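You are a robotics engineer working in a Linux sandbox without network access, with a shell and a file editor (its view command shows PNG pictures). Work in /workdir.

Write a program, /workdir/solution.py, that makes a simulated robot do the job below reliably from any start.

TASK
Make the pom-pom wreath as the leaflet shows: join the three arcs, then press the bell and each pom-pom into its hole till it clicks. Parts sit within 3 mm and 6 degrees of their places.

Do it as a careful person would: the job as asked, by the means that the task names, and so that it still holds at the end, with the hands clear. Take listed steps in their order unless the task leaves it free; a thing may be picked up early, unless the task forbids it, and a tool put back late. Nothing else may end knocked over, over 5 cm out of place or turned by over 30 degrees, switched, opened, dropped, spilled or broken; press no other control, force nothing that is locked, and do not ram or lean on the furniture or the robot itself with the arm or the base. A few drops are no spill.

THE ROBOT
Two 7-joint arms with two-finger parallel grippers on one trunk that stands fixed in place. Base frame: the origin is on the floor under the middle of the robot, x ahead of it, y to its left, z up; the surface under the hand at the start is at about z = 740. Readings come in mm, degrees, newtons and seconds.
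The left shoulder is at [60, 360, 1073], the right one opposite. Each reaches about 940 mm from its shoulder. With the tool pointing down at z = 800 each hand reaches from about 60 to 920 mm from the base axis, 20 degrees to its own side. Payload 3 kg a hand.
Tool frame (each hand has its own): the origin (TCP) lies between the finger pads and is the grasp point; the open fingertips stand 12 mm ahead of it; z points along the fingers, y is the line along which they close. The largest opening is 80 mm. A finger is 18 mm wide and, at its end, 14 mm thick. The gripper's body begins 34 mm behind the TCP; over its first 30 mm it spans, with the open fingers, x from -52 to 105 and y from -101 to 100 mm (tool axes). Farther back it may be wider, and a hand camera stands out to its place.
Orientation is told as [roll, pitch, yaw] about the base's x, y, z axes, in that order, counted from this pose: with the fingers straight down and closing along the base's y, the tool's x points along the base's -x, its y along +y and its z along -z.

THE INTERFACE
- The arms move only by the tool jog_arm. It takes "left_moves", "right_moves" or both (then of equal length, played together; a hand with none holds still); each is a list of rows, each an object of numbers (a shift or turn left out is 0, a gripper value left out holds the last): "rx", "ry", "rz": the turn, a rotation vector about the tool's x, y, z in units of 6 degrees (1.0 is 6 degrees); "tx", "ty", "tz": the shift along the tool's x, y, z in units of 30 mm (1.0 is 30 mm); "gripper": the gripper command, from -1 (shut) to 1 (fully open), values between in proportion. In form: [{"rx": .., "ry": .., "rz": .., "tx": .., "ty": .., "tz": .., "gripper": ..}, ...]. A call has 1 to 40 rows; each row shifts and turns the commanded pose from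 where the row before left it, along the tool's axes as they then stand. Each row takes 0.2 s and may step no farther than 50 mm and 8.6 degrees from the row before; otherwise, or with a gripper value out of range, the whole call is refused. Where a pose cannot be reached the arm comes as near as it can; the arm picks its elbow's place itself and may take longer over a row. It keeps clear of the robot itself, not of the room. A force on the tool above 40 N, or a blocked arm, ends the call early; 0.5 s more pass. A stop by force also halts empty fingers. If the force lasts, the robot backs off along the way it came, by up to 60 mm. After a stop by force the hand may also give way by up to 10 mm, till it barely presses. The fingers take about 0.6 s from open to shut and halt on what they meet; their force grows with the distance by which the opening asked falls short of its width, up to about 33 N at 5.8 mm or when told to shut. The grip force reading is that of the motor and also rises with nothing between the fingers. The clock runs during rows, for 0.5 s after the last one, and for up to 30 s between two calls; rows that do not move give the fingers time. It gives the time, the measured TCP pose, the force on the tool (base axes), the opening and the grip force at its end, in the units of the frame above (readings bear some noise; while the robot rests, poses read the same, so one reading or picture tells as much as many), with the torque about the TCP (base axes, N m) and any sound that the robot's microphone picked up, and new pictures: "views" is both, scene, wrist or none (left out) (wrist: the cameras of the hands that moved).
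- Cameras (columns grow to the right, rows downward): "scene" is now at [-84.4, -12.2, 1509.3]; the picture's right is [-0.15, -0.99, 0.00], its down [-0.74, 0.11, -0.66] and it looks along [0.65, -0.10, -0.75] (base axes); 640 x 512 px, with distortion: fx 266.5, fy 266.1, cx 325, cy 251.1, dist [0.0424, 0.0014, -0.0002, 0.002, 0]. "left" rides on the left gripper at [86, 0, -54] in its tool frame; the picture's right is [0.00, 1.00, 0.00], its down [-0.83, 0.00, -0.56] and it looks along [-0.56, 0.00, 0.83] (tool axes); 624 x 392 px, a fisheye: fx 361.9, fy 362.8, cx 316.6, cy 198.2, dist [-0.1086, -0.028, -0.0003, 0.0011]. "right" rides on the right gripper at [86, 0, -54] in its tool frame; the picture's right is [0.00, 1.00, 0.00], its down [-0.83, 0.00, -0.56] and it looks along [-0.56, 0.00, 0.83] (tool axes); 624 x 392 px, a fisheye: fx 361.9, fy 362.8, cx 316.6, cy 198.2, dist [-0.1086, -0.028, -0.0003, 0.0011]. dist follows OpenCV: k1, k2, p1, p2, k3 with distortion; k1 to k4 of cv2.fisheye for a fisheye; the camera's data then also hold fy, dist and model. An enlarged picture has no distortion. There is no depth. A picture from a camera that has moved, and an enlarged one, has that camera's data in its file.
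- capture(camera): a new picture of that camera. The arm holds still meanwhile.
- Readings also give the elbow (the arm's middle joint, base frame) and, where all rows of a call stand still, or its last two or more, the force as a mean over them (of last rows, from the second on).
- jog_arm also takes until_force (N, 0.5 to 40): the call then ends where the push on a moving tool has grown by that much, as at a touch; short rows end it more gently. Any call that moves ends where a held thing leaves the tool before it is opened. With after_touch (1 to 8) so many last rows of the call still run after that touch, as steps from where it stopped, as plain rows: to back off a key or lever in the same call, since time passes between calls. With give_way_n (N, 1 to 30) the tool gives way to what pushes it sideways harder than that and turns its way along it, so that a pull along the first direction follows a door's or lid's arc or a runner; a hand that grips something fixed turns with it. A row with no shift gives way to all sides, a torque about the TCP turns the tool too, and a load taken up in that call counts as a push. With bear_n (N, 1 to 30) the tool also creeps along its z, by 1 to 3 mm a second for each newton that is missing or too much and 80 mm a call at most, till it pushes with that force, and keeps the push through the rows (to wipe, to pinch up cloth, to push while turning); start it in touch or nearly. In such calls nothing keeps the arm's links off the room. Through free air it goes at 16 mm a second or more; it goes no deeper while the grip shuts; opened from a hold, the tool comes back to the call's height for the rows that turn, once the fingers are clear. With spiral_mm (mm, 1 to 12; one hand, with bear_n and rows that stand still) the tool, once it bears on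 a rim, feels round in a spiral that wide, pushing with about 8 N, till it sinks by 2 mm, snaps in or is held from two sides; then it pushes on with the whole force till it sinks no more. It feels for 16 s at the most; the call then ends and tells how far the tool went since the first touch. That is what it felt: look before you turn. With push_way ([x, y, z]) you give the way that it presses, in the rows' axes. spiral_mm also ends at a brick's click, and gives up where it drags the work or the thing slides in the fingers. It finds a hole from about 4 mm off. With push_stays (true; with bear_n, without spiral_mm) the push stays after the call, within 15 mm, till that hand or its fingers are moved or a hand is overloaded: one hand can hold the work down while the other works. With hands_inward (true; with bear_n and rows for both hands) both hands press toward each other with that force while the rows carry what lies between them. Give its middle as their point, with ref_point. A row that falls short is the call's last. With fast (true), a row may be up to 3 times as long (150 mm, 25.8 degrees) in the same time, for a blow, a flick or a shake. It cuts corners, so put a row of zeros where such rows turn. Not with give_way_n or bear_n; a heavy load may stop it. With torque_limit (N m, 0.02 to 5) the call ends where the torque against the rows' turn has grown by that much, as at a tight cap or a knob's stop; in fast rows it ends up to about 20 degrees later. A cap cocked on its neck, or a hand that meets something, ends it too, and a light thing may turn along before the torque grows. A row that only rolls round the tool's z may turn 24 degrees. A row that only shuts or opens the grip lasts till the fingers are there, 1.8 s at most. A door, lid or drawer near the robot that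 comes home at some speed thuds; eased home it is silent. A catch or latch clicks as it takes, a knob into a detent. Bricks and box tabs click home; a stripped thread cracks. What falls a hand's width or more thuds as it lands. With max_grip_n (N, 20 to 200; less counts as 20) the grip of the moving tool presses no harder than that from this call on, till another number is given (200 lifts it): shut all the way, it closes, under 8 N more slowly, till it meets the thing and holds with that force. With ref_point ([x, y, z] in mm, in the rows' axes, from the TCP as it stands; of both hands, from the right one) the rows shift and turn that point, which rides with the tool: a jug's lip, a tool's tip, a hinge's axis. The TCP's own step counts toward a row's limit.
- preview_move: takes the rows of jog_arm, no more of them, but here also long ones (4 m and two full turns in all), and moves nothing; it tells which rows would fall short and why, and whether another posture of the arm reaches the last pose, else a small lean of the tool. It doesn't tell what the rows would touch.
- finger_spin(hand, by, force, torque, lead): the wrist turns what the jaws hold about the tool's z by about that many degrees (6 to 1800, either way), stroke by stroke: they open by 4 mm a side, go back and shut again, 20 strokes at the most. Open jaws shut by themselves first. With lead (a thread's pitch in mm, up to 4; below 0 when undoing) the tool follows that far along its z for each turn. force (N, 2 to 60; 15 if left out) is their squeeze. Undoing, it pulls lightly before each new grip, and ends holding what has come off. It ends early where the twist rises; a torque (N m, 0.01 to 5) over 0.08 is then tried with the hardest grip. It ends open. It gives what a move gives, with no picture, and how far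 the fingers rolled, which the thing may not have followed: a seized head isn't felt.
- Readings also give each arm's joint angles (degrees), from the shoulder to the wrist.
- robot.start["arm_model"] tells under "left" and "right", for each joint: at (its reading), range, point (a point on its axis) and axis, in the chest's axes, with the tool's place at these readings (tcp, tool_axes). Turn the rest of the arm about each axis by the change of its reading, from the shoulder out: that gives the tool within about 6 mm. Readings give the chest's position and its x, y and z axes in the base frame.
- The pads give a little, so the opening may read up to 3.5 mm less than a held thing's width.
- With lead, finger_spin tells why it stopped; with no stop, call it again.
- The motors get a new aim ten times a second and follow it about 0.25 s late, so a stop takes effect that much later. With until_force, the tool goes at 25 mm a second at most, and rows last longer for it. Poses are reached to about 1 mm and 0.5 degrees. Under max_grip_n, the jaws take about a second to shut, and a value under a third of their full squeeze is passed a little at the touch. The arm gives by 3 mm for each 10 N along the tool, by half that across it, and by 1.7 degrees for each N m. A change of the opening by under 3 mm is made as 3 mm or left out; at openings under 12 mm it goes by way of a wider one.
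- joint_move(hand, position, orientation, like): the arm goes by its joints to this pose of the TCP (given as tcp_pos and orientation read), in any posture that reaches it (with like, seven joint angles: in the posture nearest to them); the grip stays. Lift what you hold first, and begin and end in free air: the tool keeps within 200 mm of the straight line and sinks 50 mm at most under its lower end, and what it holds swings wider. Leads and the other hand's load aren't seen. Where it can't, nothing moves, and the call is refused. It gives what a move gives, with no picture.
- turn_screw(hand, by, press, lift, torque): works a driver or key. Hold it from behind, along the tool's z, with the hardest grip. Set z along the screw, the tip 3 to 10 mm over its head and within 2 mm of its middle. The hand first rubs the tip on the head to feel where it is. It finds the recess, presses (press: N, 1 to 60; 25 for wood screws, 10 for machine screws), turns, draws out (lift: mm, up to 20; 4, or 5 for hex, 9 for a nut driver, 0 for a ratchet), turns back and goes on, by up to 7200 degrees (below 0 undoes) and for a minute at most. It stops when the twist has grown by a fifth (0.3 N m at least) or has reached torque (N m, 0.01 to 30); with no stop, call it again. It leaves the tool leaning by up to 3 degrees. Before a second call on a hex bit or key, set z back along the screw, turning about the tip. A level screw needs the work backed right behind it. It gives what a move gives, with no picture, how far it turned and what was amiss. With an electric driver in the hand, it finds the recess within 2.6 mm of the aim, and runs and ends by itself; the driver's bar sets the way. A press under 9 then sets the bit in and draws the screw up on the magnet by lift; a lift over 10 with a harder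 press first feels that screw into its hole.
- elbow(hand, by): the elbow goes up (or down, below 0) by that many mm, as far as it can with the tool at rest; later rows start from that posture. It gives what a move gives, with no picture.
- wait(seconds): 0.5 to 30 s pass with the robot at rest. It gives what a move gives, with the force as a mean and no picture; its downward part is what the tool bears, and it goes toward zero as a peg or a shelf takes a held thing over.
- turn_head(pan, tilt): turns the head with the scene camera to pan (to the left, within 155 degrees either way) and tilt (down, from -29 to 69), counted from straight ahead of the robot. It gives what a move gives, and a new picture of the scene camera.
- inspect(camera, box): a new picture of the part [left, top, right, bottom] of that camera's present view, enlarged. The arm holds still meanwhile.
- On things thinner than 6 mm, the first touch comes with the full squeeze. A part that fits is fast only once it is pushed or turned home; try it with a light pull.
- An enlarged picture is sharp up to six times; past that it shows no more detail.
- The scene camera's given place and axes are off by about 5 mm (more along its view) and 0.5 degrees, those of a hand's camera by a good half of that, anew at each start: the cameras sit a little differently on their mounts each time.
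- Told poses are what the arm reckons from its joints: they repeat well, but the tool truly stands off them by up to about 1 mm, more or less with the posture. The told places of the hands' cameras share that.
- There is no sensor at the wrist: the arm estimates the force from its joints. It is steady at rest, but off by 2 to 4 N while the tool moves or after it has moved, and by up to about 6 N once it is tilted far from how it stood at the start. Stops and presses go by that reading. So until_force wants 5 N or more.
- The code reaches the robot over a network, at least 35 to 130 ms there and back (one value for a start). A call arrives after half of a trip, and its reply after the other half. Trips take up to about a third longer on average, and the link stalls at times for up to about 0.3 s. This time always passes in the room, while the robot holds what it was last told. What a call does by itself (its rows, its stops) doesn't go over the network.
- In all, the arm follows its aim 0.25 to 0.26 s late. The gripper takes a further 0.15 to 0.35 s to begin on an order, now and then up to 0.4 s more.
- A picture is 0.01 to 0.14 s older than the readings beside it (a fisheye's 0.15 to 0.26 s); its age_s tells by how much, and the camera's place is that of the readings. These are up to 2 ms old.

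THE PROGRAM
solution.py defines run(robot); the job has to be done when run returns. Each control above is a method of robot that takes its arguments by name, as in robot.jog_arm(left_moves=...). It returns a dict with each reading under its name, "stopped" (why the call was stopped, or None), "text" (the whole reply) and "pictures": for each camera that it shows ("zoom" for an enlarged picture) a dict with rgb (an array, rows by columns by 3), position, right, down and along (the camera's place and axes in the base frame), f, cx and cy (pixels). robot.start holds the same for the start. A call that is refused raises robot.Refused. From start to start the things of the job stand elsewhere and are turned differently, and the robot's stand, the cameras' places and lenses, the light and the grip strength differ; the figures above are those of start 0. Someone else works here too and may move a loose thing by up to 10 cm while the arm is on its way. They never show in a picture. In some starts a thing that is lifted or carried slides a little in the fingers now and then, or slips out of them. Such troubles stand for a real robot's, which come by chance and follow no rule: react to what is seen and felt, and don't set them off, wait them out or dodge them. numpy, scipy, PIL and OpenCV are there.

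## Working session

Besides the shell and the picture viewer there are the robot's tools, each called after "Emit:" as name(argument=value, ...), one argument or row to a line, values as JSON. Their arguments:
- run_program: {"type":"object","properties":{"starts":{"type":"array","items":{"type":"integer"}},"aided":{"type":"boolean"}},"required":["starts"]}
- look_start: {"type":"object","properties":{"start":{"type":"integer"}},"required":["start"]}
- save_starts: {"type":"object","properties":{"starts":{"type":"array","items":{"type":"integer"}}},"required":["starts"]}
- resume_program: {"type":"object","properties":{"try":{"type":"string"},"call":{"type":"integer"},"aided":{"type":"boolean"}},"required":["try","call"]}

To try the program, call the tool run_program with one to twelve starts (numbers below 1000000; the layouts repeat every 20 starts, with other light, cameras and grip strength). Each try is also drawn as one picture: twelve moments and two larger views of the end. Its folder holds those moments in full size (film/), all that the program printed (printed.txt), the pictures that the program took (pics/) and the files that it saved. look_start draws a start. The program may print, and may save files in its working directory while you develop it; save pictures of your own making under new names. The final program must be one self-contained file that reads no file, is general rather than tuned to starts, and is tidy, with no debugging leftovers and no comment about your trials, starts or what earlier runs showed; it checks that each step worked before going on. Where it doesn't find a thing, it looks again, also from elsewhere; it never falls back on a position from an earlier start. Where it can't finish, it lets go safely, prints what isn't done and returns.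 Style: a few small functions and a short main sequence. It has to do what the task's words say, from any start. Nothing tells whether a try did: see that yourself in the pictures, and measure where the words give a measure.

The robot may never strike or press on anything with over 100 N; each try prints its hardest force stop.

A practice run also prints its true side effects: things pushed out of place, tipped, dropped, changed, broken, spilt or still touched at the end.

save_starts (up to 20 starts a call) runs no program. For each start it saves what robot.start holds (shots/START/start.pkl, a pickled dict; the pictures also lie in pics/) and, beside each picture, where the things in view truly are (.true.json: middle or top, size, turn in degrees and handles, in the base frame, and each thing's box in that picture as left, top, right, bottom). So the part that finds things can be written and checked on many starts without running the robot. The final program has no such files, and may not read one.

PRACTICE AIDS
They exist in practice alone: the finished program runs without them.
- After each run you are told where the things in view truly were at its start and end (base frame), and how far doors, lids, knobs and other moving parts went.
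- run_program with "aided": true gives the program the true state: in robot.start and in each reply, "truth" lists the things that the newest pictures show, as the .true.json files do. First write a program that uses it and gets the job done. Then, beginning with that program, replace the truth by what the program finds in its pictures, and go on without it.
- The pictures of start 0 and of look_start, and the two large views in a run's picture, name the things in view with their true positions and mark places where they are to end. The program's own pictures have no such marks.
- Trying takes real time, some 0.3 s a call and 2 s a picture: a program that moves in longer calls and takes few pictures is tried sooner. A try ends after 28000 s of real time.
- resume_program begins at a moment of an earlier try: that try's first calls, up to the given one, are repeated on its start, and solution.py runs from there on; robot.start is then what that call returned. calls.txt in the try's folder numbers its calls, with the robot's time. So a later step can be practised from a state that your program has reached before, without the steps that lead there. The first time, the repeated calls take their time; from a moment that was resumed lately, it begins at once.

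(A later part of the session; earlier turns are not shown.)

```bash
cd /workdir && cat s3_close.py && cat devlog.py
```

```text
# ---------------------------------------------------------------- close looks

ARC_FRAME_HOLES = HOLE_CIRCLE * heading(np.array([a + 120 * i for i in range(3) for a in ARC_HOLES]))


def fit_frame(view, frame, count, seated=(), reach=12.0, tilt_slack=0.3, height_slack=1.0):
    """Refine the frame of an arc, or of joined ones, by its open holes; also gives which of them show."""
    holes = ARC_FRAME_HOLES[:4 * count]
    middle = frame.to_base(holes.mean(0))
    found = find_holes(view, grid(middle, 130, 0.4, frame.axes[:, 0], frame.axes[:, 1]))
    for ball in seated:
        found = found[level_distance(found, ball.at) > ball.radius]
    gaps = np.linalg.norm(frame.to_base(holes)[:, None] - found, axis=-1)
    shown = np.flatnonzero((gaps < reach).any(1))
    if not len(shown):
        return frame, shown
    rays = unit(found[gaps[shown].argmin(1)] - view.at)
    pivot = frame.to_base(holes[shown].mean(0))

    def moved(values):
        spin = turn(values[3:])
        return Pose(pivot + values[:3] + spin @ (frame.at - pivot), spin @ frame.axes)

    def misfit(values):
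        misses = np.cross(moved(values).to_base(holes[shown]) - view.at, rays)
        return np.concatenate([misses.ravel() / 0.15, values / [5, 5, height_slack, tilt_slack, tilt_slack, 3]])

    fit = least_squares(misfit, np.zeros(6), loss="soft_l1")
    misses = np.linalg.norm(fit.fun[:-6].reshape(-1, 3), axis=1) * 0.15
    return moved(fit.x), shown[misses < 1.2]


def facing(view, middle, half, step):
    """A grid round a point that stands square to the line of sight, and the grid's axes."""
    ray = unit(middle - view.at)
    across = unit(np.cross(view.axes[1], ray))
    axes = np.array([across, np.cross(ray, across), ray])
    return grid(middle, half, step, *axes[:2]), axes


def patch(view, middle, half):
    """The appearance round a point at one pixel a millimetre, what is in view, and the axes."""
    plane, axes = facing(view, middle, half, 0.5)
    rgb, seen = view.sample(plane)
    seen = seen[::2, ::2]
    if seen.mean() < 0.2:
        return np.zeros((4,) + seen.shape, np.float32), seen, axes
    return appearance(cv2.GaussianBlur(rgb, (0, 0), 0.7)[::2, ::2], seen), seen, axes


def peak_of(score):
    """Where a smooth score peaks, between the pixels, counted from the middle."""
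    near = score > score.max() - 0.3 * (score.max() - np.median(score))
    labels = ndimage.label(near)[0]
    weight = (score - score[near].min() + 1e-6) * (labels == labels.flat[score.argmax()])
    return np.array(ndimage.center_of_mass(weight ** 2)) - len(score) // 2


def speckles(view, plane):
    """How speckled a view is on a fine grid; edges and lines count for little."""
    logs = cv2.GaussianBlur(np.log(view.sample(plane)[0].mean(-1) + 10), (0, 0), 0.6)
    return np.sqrt(abs(cv2.cornerMinEigenVal(logs, 5)))


def sight_ball(view, ball, reach):
    """The point, at the ball's distance, at which a view shows a ball of its kind; or None."""
    layers, seen, axes = patch(view, ball.at, reach + 32)
    masks = [ball_masks(layers, 1.0)[ball.kind] & seen]
    if ball.kind == "white":  # from near by, its speckles tell it from paper
        masks.append(masks[0] & (speckles(view, facing(view, ball.at, reach + 32, 0.5)[0])[::2, ::2] > 0.014))
    core, rim = disc(ball.radius - 3), disc(30) - np.pad(disc(25), 5)
    shown = match(seen, core / core.sum())
    scores = [match(mask, core / core.sum()) / (shown + 0.01) - match(mask, rim) / (match(seen, rim) + 1)
              for mask in masks]
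    score = max(((score * (shown > 0.6))[32:-32, 32:-32] for score in scores), key=np.max)
    if score.max() < 0.58:
        return None
    return centre_on_outline(view, replace(ball, at=ball.at + peak_of(score) @ axes[:2]), 5)


def centre_on_outline(view, ball, reach):
    """The point near a ball's middle round which a view shows an outline of its size."""
    layers, seen, axes = patch(view, ball.at, reach + 27)
    contrast = outline_contrast(layers, seen, ball.radius + FLUFF * (ball.kind != "bell"))
    return ball.at + peak_of(contrast[27:-27, 27:-27]) @ axes[:2]


def sight_held_ball(view, ball):
    """The point at which a view shows a ball in the other hand; there only its speckles tell a white one."""
    if ball.kind != "white":
        return centre_on_outline(view, ball, 12)
    step = 0.5
    plane, axes = facing(view, ball.at, 39, step)
    speckle = speckles(view, plane)
    speckled = ramp(speckle / np.median(speckle[58:-58, 58:-58]), 0.3, 0.6)
    core = np.pad(disc(44), 10)
    rim = disc(54) - core
    score = match(speckled, core / core.sum() - 0.5 * rim / rim.sum())
    return ball.at + step * peak_of(score[54:-54, 54:-54]) @ axes[:2]


def outline_contrast(layers, seen, radius):
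    """For each middle, how clearly a circle of that radius parts two different appearances."""
    ticks = np.arange(-26, 27)
    off, sector = np.hypot(ticks[:, None], ticks), np.arctan2(ticks[:, None], ticks) // (np.pi / 8)
    step = (off - radius) * np.exp(-(off - radius) ** 2 / 4)
    features = np.dstack([layers[0] / 0.03, layers[1] / 0.03, layers[2] / 0.3, layers[3] / 0.025])
    contrast = np.zeros(seen.shape)
    for i in range(-8, 8):
        inner, outer = (np.maximum(sign * step, 0) * (sector == i) for sign in (-1, 1))
        jump = np.linalg.norm(match(features, inner / inner.sum() - outer / outer.sum()), axis=-1)
        contrast += np.log1p(jump) * (match(~seen, inner + outer) < 0.1)
    return contrast


def nearest_to_rays(sightings, height):
    """The point nearest to the lines of sight, drawn lightly to a likely height."""
    rows, wanted = [0.4 * UP], [[0.4 * height]]
    for origin, point, weight in sightings:
        ray = unit(point - origin)
        rows.append(weight * (np.eye(3) - np.outer(ray, ray)))
        wanted.append(rows[-1] @ origin)
    return np.linalg.lstsq(np.vstack(rows), np.concatenate(wanted), rcond=None)[0]


def spread_ways(count=1100):
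    """Directions spread evenly over the sphere, but for those a resting peg cannot take."""
    rise = 1 - (2 * np.arange(count) + 1) / count
    ways = heading(np.arange(count) * 137.508) * np.sqrt(1 - rise ** 2)[:, None] + rise[:, None] * UP
    return ways[rise > -0.75]


PEG_WAYS = spread_ways()


def peg_cover(pixels, ways, radius, distance):
    """Which pixels round a ball its collar and peg cover, for each way; all in the axes of a patch."""
    side, away = np.hypot(ways[:, :1], ways[:, 1:2]) + 1e-6, ways[:, 2:]
    along, across = ways[:, :2] / side @ pixels.T, ways[:, [1, 0]] * np.float32([1, -1]) / side @ pixels.T
    covered = np.zeros(along.shape, bool)
    for root, end, half in ((radius - 1.5, radius + COLLAR, 6.8), (radius, radius + PEG, 2.9)):
        scale = distance / (distance + end * away)
        chord = (half * scale) ** 2 - across ** 2
        bulge = np.sqrt(abs(chord)) * abs(away + end / distance * side ** 2)
        covered |= (chord > 0) & (along > root * side * scale - bulge) & (along < end * side * scale + bulge)
    return covered & ((away < 0) | (np.hypot(*pixels.T) > radius))


def peg_evidence(view, ball, wood, ways=PEG_WAYS):
    """How much of the wood colour round a ball a peg would explain, for each of the ways."""
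    layers, seen, axes = patch(view, ball.at, 36)
    plane, _ = facing(view, ball.at, 36, 1.0)
    off = np.linalg.norm(plane - ball.at, axis=-1)
    behind = np.zeros(seen.shape, bool)
    for z in (TABLE + 1, ARC_TOP - 5, ARC_TOP, BLOCK_TOP):
        reach = (z - view.at[2]) / np.minimum(plane[..., 2:] - view.at[2], -1)
        behind |= height_at(wood, view.at + reach * (plane - view.at)) >= z
    masks = ball_masks(layers, 1.0)
    evidence = np.where(is_wood(*layers[:2]), ~behind | (off < ball.radius - 1), -0.7)
    evidence[(masks["red"] | masks["green"] | masks["bell"]) & (off > ball.radius + 2)] = 0
    if ball.kind == "bell":  # its rim and the haloes of its glints have the tint of wood
        inside = off < ball.radius + 2
        brass = inside & (layers[0] > 0.95)
        glint = grown(layers[2] > np.median(layers[2][inside]) + 0.6, 3 * CELL)
        evidence[inside & (glint | (evidence > 0) & ~opened((evidence > 0) & ~brass, 2 * CELL))] = 0
        evidence[brass] = -0.7
    telling = seen & (evidence != 0) & (off < 37)
    pixels = (plane[telling] - ball.at) @ axes[:2].T
    distance = float(np.linalg.norm(ball.at - view.at))
    return peg_cover(np.float32(pixels), np.float32(ways @ axes.T), ball.radius, distance) @ evidence[telling]


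def settle_peg(ball):
    """The peg's likeliest way from all evidence so far; it is sure if no other way comes close."""
    best = ball.evidence.max()
    likely = ball.evidence > best - max(0.15 * best, 6)
    near = likely & (PEG_WAYS @ PEG_WAYS[ball.evidence.argmax()] > np.cos(np.radians(16)))
    ball.peg = unit((ball.evidence[near] - ball.evidence[likely].min() + 1) @ PEG_WAYS[near])
    ball.peg_is_sure = bool(best > 20 and near.sum() >= 0.9 * likely.sum())


def add_sighting(ball, view, point, scene):
    """Add a view, which shows the ball at that point, to what is known of its place and its peg."""
    wood = scene.wood_heights()
    weight = (330 / np.linalg.norm(point - view.at)) ** 2
    ball.sightings.append((view.at, point, weight))
    ball.at = nearest_to_rays(ball.sightings, height_at(wood, point) + ball.radius)
    seen = replace(ball, at=view.at + unit(point - view.at) * np.linalg.norm(ball.at - view.at))
    ball.evidence = ball.evidence + weight * peg_evidence(view, seen, cv2.dilate(wood, disc(2)))
    settle_peg(ball)


def observe(ball, view, scene):
    """Take in a close look at a ball, which may have moved a little; tells whether it shows the ball."""
    point = sight_ball(view, ball, 30)
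    if point is None:
        return False
    if np.linalg.norm(point - ball.at) > 6:
        ball.sightings, ball.evidence = [], 0.0
    add_sighting(ball, view, point, scene)
    return True


def study_ball(ball, views, scene):
    """Refine a ball's place and find its peg, from those of the survey's nearest views that agree."""
    views = [view for view in views if view.sample(grid(ball.at, 30, 15))[1].all()]
    for view in sorted(views, key=lambda view: np.linalg.norm(view.at - ball.at))[:4]:
        point = sight_ball(view, ball, 14)
        if point is not None and (not ball.sightings or np.linalg.norm(point - ball.at) < 7):
            add_sighting(ball, view, point, scene)


def find_tip(view, ball):
    """The point at which a view shows the end of a held ball's peg against the bare table; or None."""
    step = 0.25
    plane, axes = facing(view, ball.tip, 17, step)
    rgb, seen = view.sample(plane)
    wood = is_wood(*tints(cv2.GaussianBlur(rgb, (0, 0), 1.5))) & seen
    *sideways, away = axes @ ball.peg
    outward = unit(np.array(sideways))
    pixels = grid(np.zeros(3), 7, step)[..., :2]
    along, across = pixels @ outward, pixels @ [-outward[1], outward[0]]
    off = np.hypot(np.maximum(along, 0) / max(abs(away), 0.3), across) - PEG_WIDTH / 2
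    edge = off * np.exp(-off ** 2 / 2) * (along > -2.5)
    inner, outer = np.maximum(-edge, 0), np.maximum(edge, 0)
    score = match(wood, inner / inner.sum() - outer / outer.sum())[28:-28, 28:-28]
    if score.max() < 0.6:
        return None
    return ball.tip + (peak_of(np.maximum(score, 0.7 * score.max())) * step + BLUNT * outward) @ axes[:2]


# ================= DEV ONLY =================
import pickle, time, traceback, os, zlib
np.set_printoptions(precision=1, suppress=True, linewidth=200)
LOG = open('log.txt', 'w'); TILES = []; G = {}
def L(*a):
    print('%6.1f c%d' % (G['rig'].state['time_s'], G.get('calls', 0)), *a, file=LOG, flush=True)
def tile(view, b, text, half=42, step=0.6):
    P, ax = facing(view, b.at, half, step); rgb, seen = view.sample(P); im = np.ascontiguousarray(np.clip(rgb*np.where(seen,1,.75)[...,None], 0, 255).astype(np.uint8)); n = len(im)//2; D = np.linalg.norm(b.at-view.at)
    for a in range(0,360,20): cv2.ellipse(im, (n*16, n*16), (int(b.radius/step*16),)*2,0,a,a+6, (0, 0, 255), 1, cv2.LINE_AA, 4)
    m = b.peg*(b.radius+12)@ax.T; m = m[:2]*D/(D+m[2])/step
    cv2.circle(im, (int(round(n+m[1])), int(round(n+m[0]))), 1, (0, 160, 0) if b.peg_is_sure else (255, 0, 255), -1)
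    cv2.putText(im, text, (2, 11), 0, .38, (255, 255, 0), 1); cv2.putText(im, '%.0f' % G['rig'].state['time_s'], (2, 136), 0, .38, (255, 255, 0), 1)
    TILES.append(im)
def save_tiles():
    if TILES:
        T = TILES+[TILES[0]*0]*(-len(TILES) % 10)
        cv2.imwrite('tiles.png', np.vstack([np.hstack(T[i:i+10]) for i in range(0, len(T), 10)])[..., ::-1])
def wrap(name, after=None, before=None):
    f = globals()[name]
    def g(*a, **k):
        if before: before(*a, **k)
        G['in'] = G.get('in', []) + [name]
        try: r = f(*a, **k)
        finally: G['in'] = G['in'][:-1]
        if after: after(r, *a, **k)
        return r
    globals()[name] = g
def eul(p): return Rotation.from_matrix(p.axes@tool_axes(0).T).as_euler('xyz', degrees=True)
def el(b): return np.degrees(np.arcsin(b.peg[2]))
def dump(tag, *things):
    pickle.dump(plain(things), open('d_%s_%04d_c%d.pkl' % (tag, G['rig'].state['time_s'], G.get('calls', 0)), 'wb'))
def plain(x):
    if isinstance(x, View): return ('View', dict(x.picture), plain(x.camera), x.clear)
    if isinstance(x, (Ball, Arc, Pose, Scene, Camera)): return (type(x).__name__, {k: plain(v) for k, v in vars(x).items()})
    if isinstance(x, (list, tuple)): return [plain(v) for v in x]
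    if isinstance(x, dict): return {k: plain(v) for k, v in x.items()}
    return x
def b_obs(ball, view, scene, reach=30):
    G['was'] = ball.at.copy(), ball.peg.copy()
    if reach > 20: G['pre'] = plain((ball, view, scene.wood_heights().astype(np.uint16)))
def a_obs(r, ball, view, scene, reach=30):
    if reach > 20:
        L('  observe', ball.kind, r, ball.at, 'moved', ball.at-G['was'][0], 'peg %.0f el %.0f' % (bearing(ball.peg), el(ball)), 'turned %.0f' % np.degrees(np.arccos(np.clip(ball.peg@G['was'][1], -1, 1))), ball.peg_is_sure, '%.0f' % np.max(ball.evidence))
        tile(view, ball, 'obs el%.0f z%.0f' % (el(ball), ball.at[2]) if r else 'NOT SEEN')
        tr = [x for x in G['rig'].state.get('truth', []) if ball.kind in x['name'] and np.linalg.norm(x['centre']-ball.at) < 20]
        if tr: L('     truth', tr[0]['centre'], 'el', tr[0]['tilt']-90, 'err', ball.at+6*ball.peg-tr[0]['centre'])
        if tr or not r or not ball.peg_is_sure: open('d_obs_%04d.pkz' % G['rig'].state['time_s'], 'wb').write(zlib.compress(pickle.dumps(G['pre']+[tr]), 1))
wrap('observe', a_obs, b_obs)
def a_sight(r, view, ball):
    if G['in'][-1:] == ['hand_over']:
        L('  taker sees', None if r is None else (r-ball.at)); tile(view, ball if r is None else replace(ball, at=r), 'take' if r is not None else 'take NONE'); dump('take', view, ball)
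wrap('sight_held_ball', a_sight)
def a_tip(r, view, ball):
    h = [h for h in HANDS if G['rig'].cameras[h] is view.camera][0]; inv = G['rig'].pose(h).inverse(); dump('tip', view, ball, G['rig'].pose(h))
    if r is None: L('  tip NONE'); tile(view, ball, 'tip NONE'); return
    tr = [x for x in G['rig'].state.get('truth', []) if ball.kind in x['name'] and np.linalg.norm(x['centre']-ball.at) < 20]
    if tr: L('  TRUE', ball.kind, h, 'tilt', tr[0]['tilt'], 'yaw', tr[0]['yaw'], 'toolx %.0f' % bearing(G['rig'].pose(h).axes[:, 0]), 'c', inv.to_base(np.array(tr[0]['centre']))-inv.to_base(ball.at+6*ball.peg), 'off', inv.to_base(r)-inv.to_base(ball.tip))
    L('  tip', h, inv.to_base(r), 'off', inv.to_base(r)-inv.to_base(ball.tip)); tile(view, replace(ball, at=ball.at+r-ball.tip), 'tip')
wrap('find_tip', a_tip)
wrap('with_tip_at', lambda r, held, tip: L('  lean', np.degrees(np.arcsin(r.peg[:2])), 'at', r.at))
def a_hole(r, rig, scene, hand, pose, k):
    if 'TILT' in G: L('  RESIDUAL', G.pop('TILT'))
_look = Rig.look
def look(self, *hands):
    r = _look(self, *hands)
    if G.get('in', [])[-1:] == ['find_hole']:
        tr = [x['tilt'] for x in self.state.get('truth', []) if ('pom-pom' in x['name'] or 'bell' in x['name']) and np.linalg.norm(x['centre']-self.pose(hands[0]).at) < 20]
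        if tr: L('  RESIDUAL', tr)
    return r
Rig.look = look
def a_fit(r, view, frame, count, *a, **k):
    f, shown = r; hs = ARC_FRAME_HOLES[:4*count]; m = hs[shown].mean(0) if len(shown) else hs.mean(0)
    if G['in'][-1:] == ['gap_error']: return
    L('  fit', ''.join(G['in'][-1:]), count, shown, 'moved', f.to_base(m)-frame.to_base(m), Rotation.from_matrix(f.axes@frame.axes.T).as_rotvec(degrees=True))
    if 'find_hole' not in G['in']: dump('fit', view, frame, count)
wrap('fit_frame', a_fit)
wrap('grasp', lambda r, rig, scene, plan, thing, *width: L('  grasped', plan.hand, r.at, eul(r), 'err', r.at-plan.poses[0].at, 'w', rig.opening(plan.hand), 'cost %.0f' % plan.cost))
def a_survey(r, rig, scene, sway):
    L('survey', [(np.round(a.centre[:2]).tolist(), round(float(a.angle)), a.count, a.has_loop) for a in scene.all_arcs()], ' '.join('%s%d,%d%s' % (b.kind[0], *b.at[:2], '' if b.peg_is_sure else '?') for b in scene.balls))
    dump('scene', scene, [rig.cameras[h] for h in HANDS])
wrap('survey', a_survey)
wrap('gap_error', lambda r, *a: L('  GAP %.2f' % r))
wrap('choose_site', lambda r, *a: L('site', r.centre, r.angle))
for n in ('lay_hanger', 'join_arc', 'hand_over', 'stand_clear', 'carry_arc', 'find_hole', 'look_at_ring', 'look_at_arc'):
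    wrap(n, before=(lambda *a, n=n, **k: L(n)) if n in ('lay_hanger', 'join_arc', 'stand_clear', 'carry_arc') else None)
wrap('join_arc', before=lambda rig, scene: dump('state', scene, [rig.cameras[h] for h in HANDS]))
def b_lower(rig, hand, pose): G['seat'] = pose
wrap('lower_arc', before=b_lower)
wrap('fit_ball', before=lambda rig, scene, kind, k: (L('fit_ball', kind, k), dump('state', scene, [rig.cameras[h] for h in HANDS]), save_tiles()))
wrap('lay_ball_aside', before=lambda rig, scene, b: L(' aside', b.kind, b.at, 'el %.0f' % el(b), b.peg_is_sure))
def b_press(rig, hand, pose): G['seat'] = pose; G['hand'] = hand
wrap('press', lambda r, rig, hand, pose: (L('  press', 'snap' in rig.sounds, 'short %.1f' % r, 'yaw %.0f' % eul(pose)[2]), G.__setitem__('miss', G.get('miss', 0)+('snap' not in rig.sounds))), b_press)
_jog = Rig.jog
def jog(self, rows, **o):
    G['calls'] = G.get('calls', 0)+1
    r = _jog(self, rows, **o); s = self.state
    extra = ['touch' if 'changed by as much' in l else l[:150] for l in s['text'].split('\n') if not l.startswith(('left_', 'right_', 'chest', 'head', 'time_s')) and 'joints allow' not in l and l.strip() and 'picture' not in l and 'stops so far' not in l]
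    h = list(rows)[0]; where = G['in'][-1] if G.get('in') else ''
    if (extra or s['stopped'] or where == 'lower_arc' or where == 'press') and not (extra == ['touch'] and where == 'lay_ball_aside'):
        L('   jog', where, h, (self.pose(h).at-G['seat'].at) if where in ('press', 'lower_arc') else self.pose(h).at, Rotation.from_matrix(self.pose(h).axes@G['seat'].axes.T).as_rotvec(degrees=True) if where in ('press', 'lower_arc') else '', 'F', s[h+'_ft_force'], 'w', s[h+'_grip_width'], extra or s['stopped'] or '')
    J = G.setdefault('joints', []); J.append([s['time_s']]+list(s['left_joint angles'])+list(s['right_joint angles'])+list(s['left_elbow'])+list(s['right_elbow']))
    return r
Rig.jog = jog
_unwind = Rig.unwind
def unwind(self, hand):
    G['calls'] = G.get('calls', 0)+1; was = self.state[hand+'_joint angles'][:3]; _unwind(self, hand)
    if abs(was[2]) > 60 or self.strayed(hand) > 15 or self.state['stopped']: L('  unwind', hand, was, self.state[hand+'_joint angles'][:3], self.state['stopped'] or '')
Rig.unwind = unwind
_init = Rig.__init__
def init(self, robot): _init(self, robot); G['rig'] = self
Rig.__init__ = init
_sb = Setback.__init__
def sbinit(self, *a):
    _sb(self, *a); L('SETBACK', *a, G.get('in')); G['nsb'] = G.get('nsb', 0)+1
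    if G['nsb'] > int(DEV_MAX_SETBACKS): raise SystemError('too many setbacks: %s' % a)
Setback.__init__ = sbinit
def unplain(x):
    if isinstance(x, tuple):
        o = object.__new__(globals()[x[0]]); vars(o).update({k: unplain(v) for k, v in x[1].items()}); return o
    if isinstance(x, list): return [unplain(v) for v in x]
    if isinstance(x, dict): return {k: unplain(v) for k, v in x.items()}
    return x
if 'RESUME' in globals():
    import base64, zlib
    _scene, _cams = unplain(pickle.loads(zlib.decompress(base64.b64decode(RESUME))))
    if _scene.ring: _scene.site = _scene.ring
    for k, v in vars(Scene()).items(): vars(_scene).setdefault(k, v)
    _Scene, _survey, _stand = Scene, survey, stand_clear
    def init2(self, robot): init(self, robot); self.cameras = dict(zip(HANDS, _cams)); G['calls'] = RESUME_CALL
    Rig.__init__ = init2
    def survey(rig, scene, sway):
        if scene.fixed is None:
            vars(scene).update(vars(_scene))
            if 'EXPERIMENT' in globals(): EXPERIMENT(rig, scene); raise SystemError('too many setbacks: experiment over')
        else: _survey(rig, scene, sway)
_run = run
def run(robot):
    try: _run(robot)
    except Exception:
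        e = traceback.format_exc(); L(e.splitlines()[-1] if 'too many setb' in e else e); print(e.splitlines()[-1][:150])
    finally:
        save_tiles(); np.save('joints.npy', np.array(G.get('joints', []))); print('time', G['rig'].state['time_s'], 'misses', G.get('miss', 0))
```

```bash
cd /workdir && cat s2_survey.py && cat resume.py && cat t46.py
```

```text
# ---------------------------------------------------------------- the survey of the table

MAP_CORNER, MAP_SHAPE, CELL = np.array([160.0, -780.0, 0.0]), (450, 780), 2.0


def table_plane(z, step=CELL):
    rows, columns = (np.arange(n * CELL / step) * step for n in MAP_SHAPE)
    return MAP_CORNER + UP * z + rows[:, None, None] * X + columns[None, :, None] * Y


def to_cells(points):
    return (points - MAP_CORNER)[..., :2] / CELL


def paint(canvas, outline, value=1):
    corners = np.rint(to_cells(outline)[:, ::-1] * 16).astype(np.int32)
    return cv2.fillPoly(canvas, [corners], value, shift=4)


def learn_greys(views):
    """The table fills most of the survey: its colour is each camera's white balance."""
    plane = table_plane(TABLE, 8.0)
    for camera in {id(view.camera): view.camera for view in views}.values():
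        samples = [view.sample(plane) for view in views if view.camera is camera]
        colours = np.vstack([rgb[seen] for rgb, seen in samples])
        grey = np.exp(np.median(np.log(colours / colours[:, 1:2]), axis=0))
        camera.grey = camera.grey * grey


def calibrate(views):
    """Find how the hand cameras sit on their mounts, from holes that show in several views."""
    cameras = list({id(view.camera): view.camera for view in views}.values())
    found = [find_holes(view, table_plane((ARC_TOP + BLOCK_TOP) / 2, 1.0)) for view in views]
    points = np.vstack(found)
    if len(points) < 30:
        raise Setback("too few holes show to calibrate the cameras")
    in_view = np.repeat(np.arange(len(views)), [len(holes) for holes in found])
    groups = fclusterdata(points[:, :2], 14, "distance")
    shared = np.bincount(groups)[groups] > 1
    points, in_view = points[shared], in_view[shared]
    hole = np.unique(groups[shared], return_inverse=True)[1]
    of_camera = np.array([view.camera is cameras[1] for view in views], int)[in_view]
    told_axes = np.array([view.told_axes for view in views])[in_view]
    told_at = np.array([view.picture["position"] for view in views])[in_view]
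    rays = np.array([views[v].axes @ (p - views[v].at) for v, p in zip(in_view, points)])

    def misfit(values, height_slack):
        shifts, twists, sways, holes = np.split(values.reshape(-1, 3), [2, 4, 4 + len(views)])
        ways = Rotation.from_rotvec(twists[of_camera], degrees=True).apply(rays)
        ways = np.einsum("nji,nj->ni", told_axes, ways)
        gaps = holes[hole] - told_at - sways[in_view] - np.einsum("nji,nj->ni", told_axes, shifts[of_camera])
        misses = gaps[:, :2] - ways[:, :2] * gaps[:, 2:] / ways[:, 2:]
        heights = np.minimum(abs(holes[:, 2] - ARC_TOP), abs(holes[:, 2] - BLOCK_TOP))
        return np.concatenate([misses.ravel() / 0.2, shifts.ravel() / 4, twists.ravel() / 0.3,
                               sways.ravel() / 0.5, heights / height_slack])

    means = [points[hole == i].mean(0) for i in range(hole.max() + 1)]
    values = np.concatenate([np.zeros(3 * (4 + len(views))), np.ravel(means)])
    for height_slack in (30, 0.5):
        values = least_squares(misfit, values, loss="soft_l1", args=(height_slack,), max_nfev=40).x
    for i, camera in enumerate(cameras):
        camera.shift, camera.twist = values.reshape(-1, 3)[[i, 2 + i]]


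def fuse(views, z, tint_limit):
    """The views' mean appearance on a level plane, against the table's; and where it was seen."""
    plane = table_plane(z, CELL / 2)
    total, weights = np.zeros((4,) + MAP_SHAPE), np.zeros(MAP_SHAPE)
    for view in views:
        rgb, seen = view.sample(plane)
        layers = appearance(rgb, seen)[:, ::2, ::2]
        layers[:2] = np.clip(layers[:2], -tint_limit, tint_limit)
        nearness = (view.at[2] - z) / np.linalg.norm(plane[::2, ::2] - view.at, axis=-1)
        weight = cv2.erode(seen[::2, ::2].astype(np.uint8), disc(4)) * nearness ** 4
        total += weight * layers
        weights += weight
    mean = total / (weights + 1e-9)
    mean[:3] -= np.median(mean[:3, (weights > 0.3) & (mean[3] < 0.006)], axis=1)[:, None, None]
    return mean, weights > 0.01


def match(mask, kernel):
    return cv2.filter2D(mask.astype(np.float32), -1, kernel.astype(np.float32), borderType=cv2.BORDER_CONSTANT)


def spot_balls(layers):
    """The round patches of each kind, each with a score of up to 1."""
    for kind, mask in ball_masks(layers, CELL).items():
        core = disc((RADIUS[kind] - 4) / CELL)
        rim = disc(33 / CELL) - np.pad(disc(27 / CELL), 3)
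        score = cv2.GaussianBlur(match(mask, core / core.sum()) - match(mask, rim / rim.sum()), (0, 0), 1.5)
        for cell in np.argwhere((score > 0.55) & (score == cv2.dilate(score, disc(28 / CELL)))):
            yield score[tuple(cell)], Ball(kind, at_height(MAP_CORNER[:2] + CELL * cell, 760))


def opened(mask, radius):
    return cv2.morphologyEx(mask.astype(np.uint8), cv2.MORPH_OPEN, disc(radius / CELL)) > 0


def closed(mask, radius):
    return cv2.morphologyEx(mask.astype(np.uint8), cv2.MORPH_CLOSE, disc(radius / CELL)) > 0


def depth_in(mask):
    return CELL * cv2.distanceTransform(mask.astype(np.uint8), cv2.DIST_L2, 5)


def grown(mask, margin):
    return cv2.dilate(mask.astype(np.uint8), disc(margin / CELL)) > 0


def footprint(outlines, shape=MAP_SHAPE):
    canvas = np.zeros(shape, np.uint8)
    for outline in outlines:
        paint(canvas, outline)
    return canvas > 0


def fit_shapes(wood, hidden, outline_of, angles, least):
    """Places and angles at which a shape covers wood and has little wood round it, best first."""
    reach = int(135 / CELL)
    middle = MAP_CORNER + CELL * reach * (X + Y)
    best, best_angle = np.zeros(MAP_SHAPE), np.zeros(MAP_SHAPE)
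    for angle in angles:
        inside = footprint([outline_of(middle, angle)], (2 * reach + 1,) * 2)
        border = grown(inside, 12) & ~grown(inside, 4)
        score = match(np.where(hidden, 0.8, wood), inside / inside.sum())
        score -= match(wood & ~hidden, border / border.sum())
        best_angle[score > best] = angle
        best = np.maximum(best, score)
    taken = np.zeros(MAP_SHAPE, bool)
    peaks = np.argwhere((best > least) & (best == cv2.dilate(best, disc(3))))
    for cell in sorted(map(tuple, peaks), key=lambda cell: -best[cell]):
        place = at_height(MAP_CORNER[:2] + CELL * np.array(cell), ARC_TOP)
        inside = footprint([outline_of(place, best_angle[cell])])
        if taken[inside].mean() < 0.25:
            taken |= inside
            yield place, best_angle[cell]


def block_outline(middle, angle):
    corners = np.array([[1, 1], [1, -1], [-1, -1], [-1, 1]]) * BLOCK_SIZE / 2
    return middle + corners @ heading([angle, angle + 90])


def spot_arcs(wood, hidden, count):
    """Arcs, or runs of that many joined arcs, best first."""
    def arc_round(middle, angle):
        return Arc(middle - 35 * (3 - count) * heading(angle + 60 * (count - 1)), angle, count)

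    angles = range(0, 360, 2) if count < 3 else [0]
    for fit in fit_shapes(wood, hidden, lambda *place: arc_round(*place).outline(), angles, 0.62):
        yield arc_round(*fit)


def spot_ring(scene, wood, red, hidden, balls):
    """Find the joined arcs again; the loop and the seated balls tell how they are turned."""
    def likeness(ring):
        seated = [min([20] + [level_distance(ball.at, ring.hole(k)) for ball in balls if ball.kind == kind])
                  for k, kind in scene.filled.items()]
        return (height_at(red, ring.loop(8)).mean() + 3 * height_at(wood | hidden, ring.holes()).mean()
                - sum(seated) / 40 - abs(wrapped(ring.angle - scene.ring.angle)) / 900)

    fit = next(spot_arcs(wood, hidden, scene.ring.count), scene.ring)
    turns = range(0, 360, 120 if fit.count < 3 else 1)
    return max((replace(fit, angle=fit.angle + by, has_loop=True) for by in turns), key=likeness)


def foreign_heights(foreign, paper):
    """A guess at what else stands on the table: it rises steeply inward, a leaflet from its foot."""
    rows = np.arange(MAP_SHAPE[0])[:, None]
    behind_foot = CELL * (rows - np.maximum.accumulate(np.where(paper, 0, rows)))
    return TABLE + np.minimum(2 * np.maximum(depth_in(foreign), behind_foot) + 10 * foreign, 275)


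@dataclass
class Scene:
    """What is known of the table. The ring is the hanger arc with what is joined to it so far."""
    fixed: np.ndarray = None
    blocks: list = field(default_factory=list)
    arcs: list = field(default_factory=list)
    balls: list = field(default_factory=list)
    ring: Arc = None
    site: Arc = None
    filled: dict = field(default_factory=dict)
    doubted: list = field(default_factory=list)
    failed_grips: list = field(default_factory=list)

    def is_doubted(self, ball):
        """Whether a close look has found nothing where the survey shows this ball."""
        return any(other.kind == ball.kind and level_distance(other.at, ball.at) < 10 for other in self.doubted)

    def all_arcs(self):
        return self.arcs + [self.ring] * (self.ring is not None)

    def seated(self):
        return [Ball(kind, self.ring.hole(k) + UP * (RADIUS[kind] + 1), -UP) for k, kind in self.filled.items()]

    def still_loose(self, kind):
        return len(dict(LEAFLET)[kind]) - list(self.filled.values()).count(kind)

    def wood_heights(self, without=()):
        heights = np.full(MAP_SHAPE, TABLE)
        for arc in self.all_arcs():
            if arc not in without:
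                heights[footprint([arc.outline()] + [arc.loop()] * arc.has_loop)] = ARC_TOP
        heights[footprint(self.blocks)] = BLOCK_TOP
        return heights

    def heights(self, without=()):
        heights = np.maximum(self.fixed, self.wood_heights(without))
        for ball in self.balls + self.seated():
            if ball not in without:
                for centre, radius in ball.spheres():
                    raise_dome(heights, centre, radius)
        return heights


def raise_dome(heights, centre, radius):
    cells = np.argwhere(disc(radius / CELL + 1)) - int(radius / CELL + 1) + np.rint(to_cells(centre)).astype(int)
    cells = np.clip(cells, 0, np.array(MAP_SHAPE) - 1)
    rise = radius ** 2 - (CELL * np.linalg.norm(cells - to_cells(centre), axis=1)) ** 2
    np.maximum.at(heights, tuple(cells[rise > 0].T), centre[2] + np.sqrt(rise[rise > 0]))


def height_at(heights, points):
    cells = np.clip(np.rint(to_cells(points)).astype(int), 0, np.array(MAP_SHAPE) - 1)
    return heights[..., cells[..., 0], cells[..., 1]]


def map_wood(scene, high, low, balls):
    hidden = footprint(ball.outline(2) for ball in balls)
    blocks = fit_shapes(closed(is_wood(*high[:2]), 4), hidden, block_outline, range(0, 180, 2), 0.74)
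    scene.blocks = [block_outline(*fit) for fit in islice(blocks, 2)]
    red = low[1] > 0.35
    wood = closed(is_wood(*low[:2]) & ~red, 4) & ~footprint(scene.blocks)
    joined = scene.ring.count if scene.ring and scene.ring.count > 1 else 0
    scene.ring = scene.site = spot_ring(scene, wood, red & ~hidden, hidden, balls) if joined else None
    if joined:
        wood &= ~grown(footprint([scene.ring.outline()]), 2)
    scene.arcs = list(islice(spot_arcs(wood, hidden, 1), 3 - joined))
    for arc in scene.arcs:
        arc.has_loop = not joined and bool(height_at(red & ~hidden, arc.loop(8)).mean() > 0.2)


def map_balls(scene, views, patches, busy):
    """Keep the patches that the single views bear out; near a leaflet or another kit that takes more views."""
    under = scene.wood_heights()
    crowded = opened(closed(busy & ~grown(under > TABLE, 16), 10), 40)

    def trust(ball):
        remote = height_at(crowded, ball.at) or abs(ball.at[1]) > 590 or not 330 < ball.at[0] < 920
        return len(ball.sightings) + ball.peg_is_sure - 2 * remote

    balls = [ball for _, ball in patches if all(level_distance(ball.at, other.at) > 22 for other in scene.seated())]
    for ball in balls:
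        ball.at[2] = height_at(under, ball.at) + ball.radius
        study_ball(ball, views, scene)
    balls = sorted((ball for ball in balls if trust(ball) > 0), key=lambda ball: (scene.is_doubted(ball), -trust(ball)))
    scene.balls = [ball for kind in RADIUS
                   for ball in [ball for ball in balls if ball.kind == kind][:scene.still_loose(kind)]]


def map_foreign(scene, coloured, textured, pale):
    """What is neither bare table nor of the kit; a leaflet may show by its print alone."""
    known = (scene.wood_heights() > TABLE) | footprint(ball.outline(2) for ball in scene.balls + scene.seated())
    bulky = opened(coloured & ~known, 25) | opened(closed((coloured | textured) & ~grown(known, 20), 22), 40) & ~known
    paper = ndimage.binary_fill_holes(closed(opened(closed(bulky & pale, 10), 14), 40))
    scene.fixed = foreign_heights(bulky | opened(coloured & ~grown(known, 14), 8), paper)


def map_table(views, scene):
    """Fill the scene anew from a survey; only the record of what has been assembled is kept."""
    high, _ = fuse(views, BLOCK_TOP, 3.0)
    low, seen = fuse(views, (TABLE + ARC_TOP) / 2, 0.5)
    warm, red, bright, rough = low
    coloured = (abs(warm) > 0.09) | (abs(red) > 0.07) | (bright < -0.6) | ~seen
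    patches = list(spot_balls(high))
    map_wood(scene, high, low, [ball for score, ball in patches if score > 0.7])
    map_balls(scene, views, patches, coloured | (rough > 0.01) | (bright > 0.45))
    map_foreign(scene, coloured, rough > 0.008, (warm < 0.3) & (bright > -0.5))
# resume.py RUN CALL MAXSETBACKS [exp.py]: builds solution.py that goes on from a dumped state
import sys,glob,zlib,base64,os
f=glob.glob(f'runs/{sys.argv[1]}*/d_state_*_c{sys.argv[2]}.pkl') or glob.glob(f'runs/{sys.argv[1]}*/d_scene_*_c{sys.argv[2]}.pkl')
t='RESUME = %r\nRESUME_CALL = %s\n'%(base64.b64encode(zlib.compress(open(f[0],'rb').read())),sys.argv[2])
if len(sys.argv)>4: t+=open(sys.argv[4]).read()
open('/tmp/res.py','w').write(t); os.system(f'./build.sh {sys.argv[3]} /tmp/res.py')
import numpy as np
from scipy.optimize import least_squares
# order: hanger, arc, arc (x,y,turn); then w b w g w r w g w r w g (x,y)
D={
104:"345 -2 60 413 -111 180 474 -7 -60 329 -18 351 21 435 -127 475 -104 476 21 390 -126 498 -64 328 -64 390 43 498 -19 351 -104 436 44",
105:"348 -61 60 476 -66 -60 415 -170 179 394 -15 354 -38 479 -38 477 -164 331 -77 392 -186 353 -163 331 -123 501 -124 501 -78 438 -186 440 -16",
106:"482 -3 -61 354 -4 58 411 -110 178 477 20 498 -20 498 -65 438 44 393 45 353 24 349 -101 327 -60 432 -126 388 -125 328 -15 474 -104",
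107:"345 56 61 473 53 -59 414 -52 -180 390 102 351 79 499 -5 435 102 352 -46 498 41 437 -68 329 -6 329 39 392 -68 475 80 476 -44",
108:"413 5 178 476 116 -62 356 120 58 395 169 390 -1 499 58 330 63 436 -2 355 148 479 144 476 20 331 109 500 104 351 23 440 167",
109:"479 -65 -120 412 45 0 351 -59 119 348 -87 473 -88 496 -48 496 -3 474 37 434 60 390 61 388 -110 433 -110 326 -47 327 -2 350 38",
110:"405 19 59 471 -91 179 533 12 -61 408 -82 411 42 452 65 496 63 536 38 557 -1 388 3 387 -42 556 -46 447 -106 493 -107 533 -85",
111:"540 1 -60 412 -3 60 471 -107 179 387 -15 557 -16 494 -123 533 -101 409 -99 448 -123 534 24 495 47 557 -62 410 25 449 47 386 -60",
112:"542 0 -61 414 -3 59 473 -109 179 536 23 559 -17 389 -15 498 46 495 -125 449 -124 410 -100 535 -102 559 -62 412 24 450 44 388 -60",
113:"405 -78 122 533 -69 -118 469 33 2 445 48 388 -62 558 -56 407 24 386 -16 536 -96 497 -120 556 -10 532 28 492 50 412 -100 452 -122",
114:"541 17 -61 412 15 59 471 -90 179 493 -105 558 0 451 65 497 64 557 -45 411 43 408 -81 533 -84 387 3 448 -105 536 40 386 -42",
115:"412 -163 -180 472 -49 -60 352 -49 60 497 -108 389 -169 434 -169 474 -146 349 -146 497 -61 475 -22 326 -106 327 -61 350 -22 389 1 434 1"}
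h=lambda a:np.array([np.cos(np.radians(a)),np.sin(np.radians(a))])
for s,t in D.items():
    v=np.array(t.split(),float); A=v[:9].reshape(3,3); B=v[9:].reshape(12,2)
    a=A[0,2]+90; c=A[0,:2]-79.25*h(a)
    arcs=[(np.linalg.norm(x[:2]-c-69.75*h(a+120*round((x[2]-A[0,2])/120))),abs((x[2]-A[0,2]+60)%120-60)) for x in A[1:]]
    H=np.array([c+88*h(a-15+30*k) for k in range(12)]); d=np.linalg.norm(B[:,None]-H,axis=2); pat=['?']*12
    for kind,k in zip('wbwgwrwgwrwg',d.argmin(1)): pat[k]=kind
    print(s,''.join(pat),'balls max off %.1f'%d.min(1).max(),'arcs max off %.1f mm %.0f deg'%tuple(np.max(arcs,0)))
    if s==112: print(d.min(1).round(1), d.argmin(1))
```

```bash
cd /workdir && ls -d runs/044* && grep -n -E "SETBACK|DELTA|survey|aside|stand_clear" runs/044_start81/log.txt | cut -c1-210 | head -70
```

```text
runs/044_start112
runs/044_start70
runs/044_start81
1:   0.0 c0 stand_clear
2:  27.3 c13 survey [([556.0, -38.0], 110, 1, False), ([601.0, -131.0], 16, 1, True), ([605.0, -214.0], 266, 1, False)] b631,-539 r714,-404 r748,-40 g353,99 g559,-140 g543,-554 w422,-52 w442,-291 w627,-40 w625,
5:  27.3 c13  aside white [422.4 -52.2 759. ] el 3 True
7:  53.4 c15 SETBACK the white pom-pom is not where it was seen ['lay_hanger', 'lay_ball_aside']
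8:  53.4 c15 stand_clear
9:  88.3 c31 survey [([556.0, -36.0], 110, 1, False), ([602.0, -131.0], 14, 1, True), ([607.0, -214.0], 264, 1, False)] b631,-539 r714,-404 r749,-40 g353,99 g559,-140 g543,-555 w385,-142 w442,-291 w628,-40 w625
12:  88.3 c31  aside white [ 385.2 -142.9  760.3] el -27 True
17: 125.5 c41  aside white [628.  -40.9 771.4] el 3 True
34: 196.5 c81  aside white [ 642.6 -300.   772.4] el -8 True
48: 260.0 c108  aside green [ 559.  -140.3  759.3] el -1 True
55: 291.9 c124 DELTA -15
73: 334.7 c149 SETBACK the peg met neither its hole nor the wood beside it ['fit_ball']
74: 334.7 c149 stand_clear
75: 340.7 c152    jog stand_clear left [557.5  63.9 761.9]  F [2.7, 0.7, 0.9] w 34.0 ['touch']
76: 377.2 c169 survey [([418.0, -84.0], 273, 3, True)] b534,84 r713,-404 r748,-40 g353,99 g532,-262 g543,-555 w442,-290 w544,318 w600,-221 w625,108 w745,-477 w451,-523
78: 377.2 c169  aside bell [534.9  84.4 758.1] el 56 True
85: 423.5 c185 DELTA 0
113: 479.1 c219 SETBACK the peg met neither its hole nor the wood beside it ['fit_ball']
114: 479.1 c219 stand_clear
115: 487.4 c222    jog stand_clear right [ 601.2 -299.4  755.5]  F [-1.4, -0.4, 0.1] w 33.3 ['touch']
116: 521.1 c238 survey [([410.0, -82.0], 270, 3, True)] b601,-300 r713,-404 r749,-40? g353,99 g532,-262 g544,-554 w442,-291 w544,318 w600,-221 w625,108 w745,-478 w451,-523?
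118: 521.1 c238  aside bell [ 601.5 -300.5  757.2] el -26 True
125: 567.4 c254 DELTA 0
141: 623.5 c282 DELTA -14
144: 642.9 c292 SETBACK the peg does not show ['fit_ball']
145: 642.9 c292 stand_clear
146: 647.9 c295    jog stand_clear left [558.3  64.3 773.6]  F [2.1, -1.9, 1.0] w 38.9 ['touch']
147: 683.2 c312 survey [([410.0, -82.0], 269, 3, True)] r748,-40 r556,60? g353,99 g532,-262 g543,-555 w442,-290 w600,-220 w625,108 w451,-523 w544,317 w745,-478?
149: 683.2 c312  aside red [748.7 -40.1 760.1] el -27 True
156: 725.2 c328 DELTA 0
193: 835.3 c383 SETBACK the peg of a red pom-pom cannot be reached ['fit_ball']
194: 835.3 c383 stand_clear
195: 866.6 c398 survey [([410.0, -82.0], 269, 3, True)] r554,60? g532,-262 g353,99? g544,-554 w442,-291 w544,318 w600,-221 w625,108 w745,-478 w451,-523
221: 961.1 c435 SETBACK the peg of a red pom-pom cannot be reached ['fit_ball']
222: 961.1 c435 stand_clear
223: 991.8 c450 survey [([410.0, -82.0], 269, 3, True)] r554,58? g353,99 g532,-262 g543,-555 w442,-291 w544,317 w600,-220 w625,108 w746,-478 w451,-523?
249:1084.4 c487 SETBACK the peg of a red pom-pom cannot be reached ['fit_ball']
250:1084.4 c487 stand_clear
251:1120.2 c502 survey [([410.0, -82.0], 269, 3, True)] r556,60? g353,99 g531,-262 g543,-555 w442,-290 w544,318 w600,-220 w625,108 w745,-478 w451,-523
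277:1211.1 c539 SETBACK the peg of a red pom-pom cannot be reached ['fit_ball']
278:1211.1 c539 stand_clear
279:1240.8 c554 survey [([410.0, -82.0], 269, 3, True)] r552,58? g353,99 g532,-262 g544,-554? w442,-290 w544,318 w600,-221 w625,108 w745,-478 w451,-523?
306:1337.5 c591 SETBACK the peg of a red pom-pom cannot be reached ['fit_ball']
307:1337.5 c591 stand_clear
308:1371.0 c606 survey [([410.0, -82.0], 270, 3, True)] r556,59? g353,99 g532,-262 g543,-555 w443,-290 w600,-220 w625,107 w745,-478 w544,317 w451,-523?
334:1464.5 c643 SETBACK the peg of a red pom-pom cannot be reached ['fit_ball']
335:1464.5 c643 stand_clear
336:1498.3 c658 survey [([410.0, -82.0], 269, 3, True)] r554,60? g353,99 g531,-262 g543,-554 w442,-291 w544,318 w600,-221 w625,108 w745,-477 w451,-523
362:1596.2 c695 SETBACK the peg of a red pom-pom cannot be reached ['fit_ball']
363:1596.2 c695 stand_clear
364:1626.1 c710 survey [([410.0, -82.0], 270, 3, True)] r553,58? g353,99 g532,-262 g543,-554? w442,-290 w544,317 w600,-220 w625,108 w745,-478 w451,-523?
391:1722.2 c747 SETBACK the peg of a red pom-pom cannot be reached ['fit_ball']
392:1722.2 c747 stand_clear
393:1756.7 c762 survey [([410.0, -82.0], 269, 3, True)] r556,60? g353,99 g532,-262 g543,-555 w442,-290 w544,318 w600,-221 w625,107 w745,-478 w451,-523
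419:1852.6 c799 SETBACK the peg of a red pom-pom cannot be reached ['fit_ball']
420:1852.6 c799 stand_clear
421:1885.3 c814 survey [([410.0, -82.0], 269, 3, True)] r552,58? g353,99 g531,-262 g543,-554 w442,-291 w544,318 w600,-221 w625,108 w746,-478 w451,-523
447:1980.2 c851 SETBACK the peg of a red pom-pom cannot be reached ['fit_ball']
448:1980.2 c851 stand_clear
```

```bash
cd /workdir && grep -n -E "SETBACK|DELTA|stand_clear" runs/044_start112/log.txt | cut -c1-180 | head -40;  grep -n -E "SETBACK|DELTA|stand_clear" runs/044_start70/log.txt | cut -c1-180 | head -40
```

```text
1:   0.0 c0 stand_clear
8:  56.2 c17 SETBACK the arm was stopped: stopped in row 8 (left hand): the force on the tool changed by as much as was asked; the commanded pose now lies on the row's line, as far
9:  56.2 c17 stand_clear
30: 184.5 c75 SETBACK the arc has slid in the fingers ['join_arc', 'join_arc']
31: 184.5 c75 stand_clear
32: 191.4 c78    jog stand_clear left [524.8 465.9 761.2]  F [-0.5, -0.8, -0.4] w 43.0 ['touch']
65: 378.4 c157 DELTA -15
79: 416.9 c181 SETBACK the bell did not click ['fit_ball']
80: 416.9 c181 stand_clear
91: 496.8 c213 DELTA 0
113: 561.6 c252 DELTA 0
132: 625.2 c287 DELTA -14
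135: 645.3 c298 SETBACK the peg does not show ['fit_ball']
136: 645.3 c298 stand_clear
137: 652.4 c301    jog stand_clear right [ 544.2 -304.2  773.5]  F [0.5, 1.3, 2.6] w 38.0 ['touch']
147: 730.6 c334 DELTA 0
174: 802.5 c377 DELTA 17
187: 839.2 c400 SETBACK the green pom-pom did not click ['fit_ball']
188: 839.2 c400 stand_clear
215: 970.1 c462 DELTA 0
235:1041.7 c499 DELTA 0
254:1111.9 c534 DELTA -15
257:1132.8 c545 SETBACK the peg does not show ['fit_ball']
258:1132.8 c545 stand_clear
259:1137.9 c548    jog stand_clear right [ 537.3 -302.1  773.2]  F [0.5, 0.1, 2.2] w 38.0 ['touch']
269:1215.5 c581 DELTA 0
285:1260.6 c607 DELTA 16
374:1398.1 c705 SETBACK the peg does not find its hole ['fit_ball']
375:1398.1 c705 stand_clear
376:1404.5 c708    jog stand_clear right [ 543.7 -304.4  770.7]  F [0.2, 0.0, 0.6] w 38.2 ['touch']
382:1459.8 c731 DELTA 0
398:1502.0 c757 DELTA -14
401:1520.5 c767 SETBACK the peg does not show ['fit_ball']
402:1520.5 c767 stand_clear
403:1525.5 c770    jog stand_clear right [ 506.9 -238.3  772.7]  F [-0.2, -2.0, 1.2] w 38.9 ['touch']
409:1585.1 c794 DELTA 0
425:1629.9 c820 DELTA -14
452:1716.7 c866 DELTA 0
471:1785.2 c904 DELTA 18
560:1922.1 c1002 SETBACK the peg does not find its hole ['fit_ball']
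1:   0.0 c0 stand_clear
13:  82.2 c30 SETBACK the arm was stopped: stopped in row 4 (left hand): the held thing left the tool; the commanded pose is now the measured one ['lay_hanger', 'carry_arc']
14:  82.2 c30 stand_clear
53: 268.1 c119 DELTA -15
66: 304.9 c142 SETBACK the bell did not click ['fit_ball']
67: 304.9 c142 stand_clear
77: 382.9 c174 DELTA 0
95: 426.5 c202 DELTA 0
114: 489.1 c238 DELTA -14
117: 506.2 c248 SETBACK the peg does not show ['fit_ball']
118: 506.2 c248 stand_clear
119: 512.1 c251    jog stand_clear right [ 610.  -203.   772.6]  F [-0.1, -0.7, 0.1] w 38.1 ['touch']
125: 570.2 c273 DELTA 0
140: 617.6 c298 DELTA 17
154: 654.7 c322 SETBACK the green pom-pom did not click ['fit_ball']
155: 654.7 c322 stand_clear
165: 733.2 c353 DELTA 0
188: 799.2 c392 DELTA 0
207: 865.0 c429 DELTA -15
210: 886.4 c439 SETBACK the peg does not show ['fit_ball']
211: 886.4 c439 stand_clear
212: 891.7 c442    jog stand_clear left [562.5 145.7 772.9]  F [-0.1, -0.2, -0.6] w 37.8 ['touch']
222: 972.6 c475 DELTA 0
238:1018.4 c501 DELTA 16
240:1020.2 c502 SETBACK the arm was stopped: stopped in row 7 (left hand): the held thing left the tool; the commanded pose is now the measured one ['fit_ball', 'hand_over']
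241:1020.2 c502 stand_clear
251:1092.2 c533 DELTA 0
266:1137.3 c559 DELTA -14
270:1163.2 c570 SETBACK the peg does not show ['fit_ball']
271:1163.2 c570 stand_clear
272:1169.6 c573    jog stand_clear right [ 610.3 -202.2  772. ]  F [1.0, -0.7, 0.0] w 38.1 ['touch']
278:1226.5 c595 DELTA 0
293:1276.0 c622 DELTA -14
297:1301.8 c633 SETBACK the peg does not show ['fit_ball']
298:1301.8 c633 stand_clear
299:1308.9 c636    jog stand_clear left [529.9 154.6 774.3]  F [-1.0, 0.5, 0.0] w 37.8 ['touch']
305:1363.8 c659 DELTA 0
325:1435.2 c695 DELTA 18
380:1528.2 c762 SETBACK the white pom-pom did not click ['fit_ball']
381:1528.2 c762 stand_clear
```

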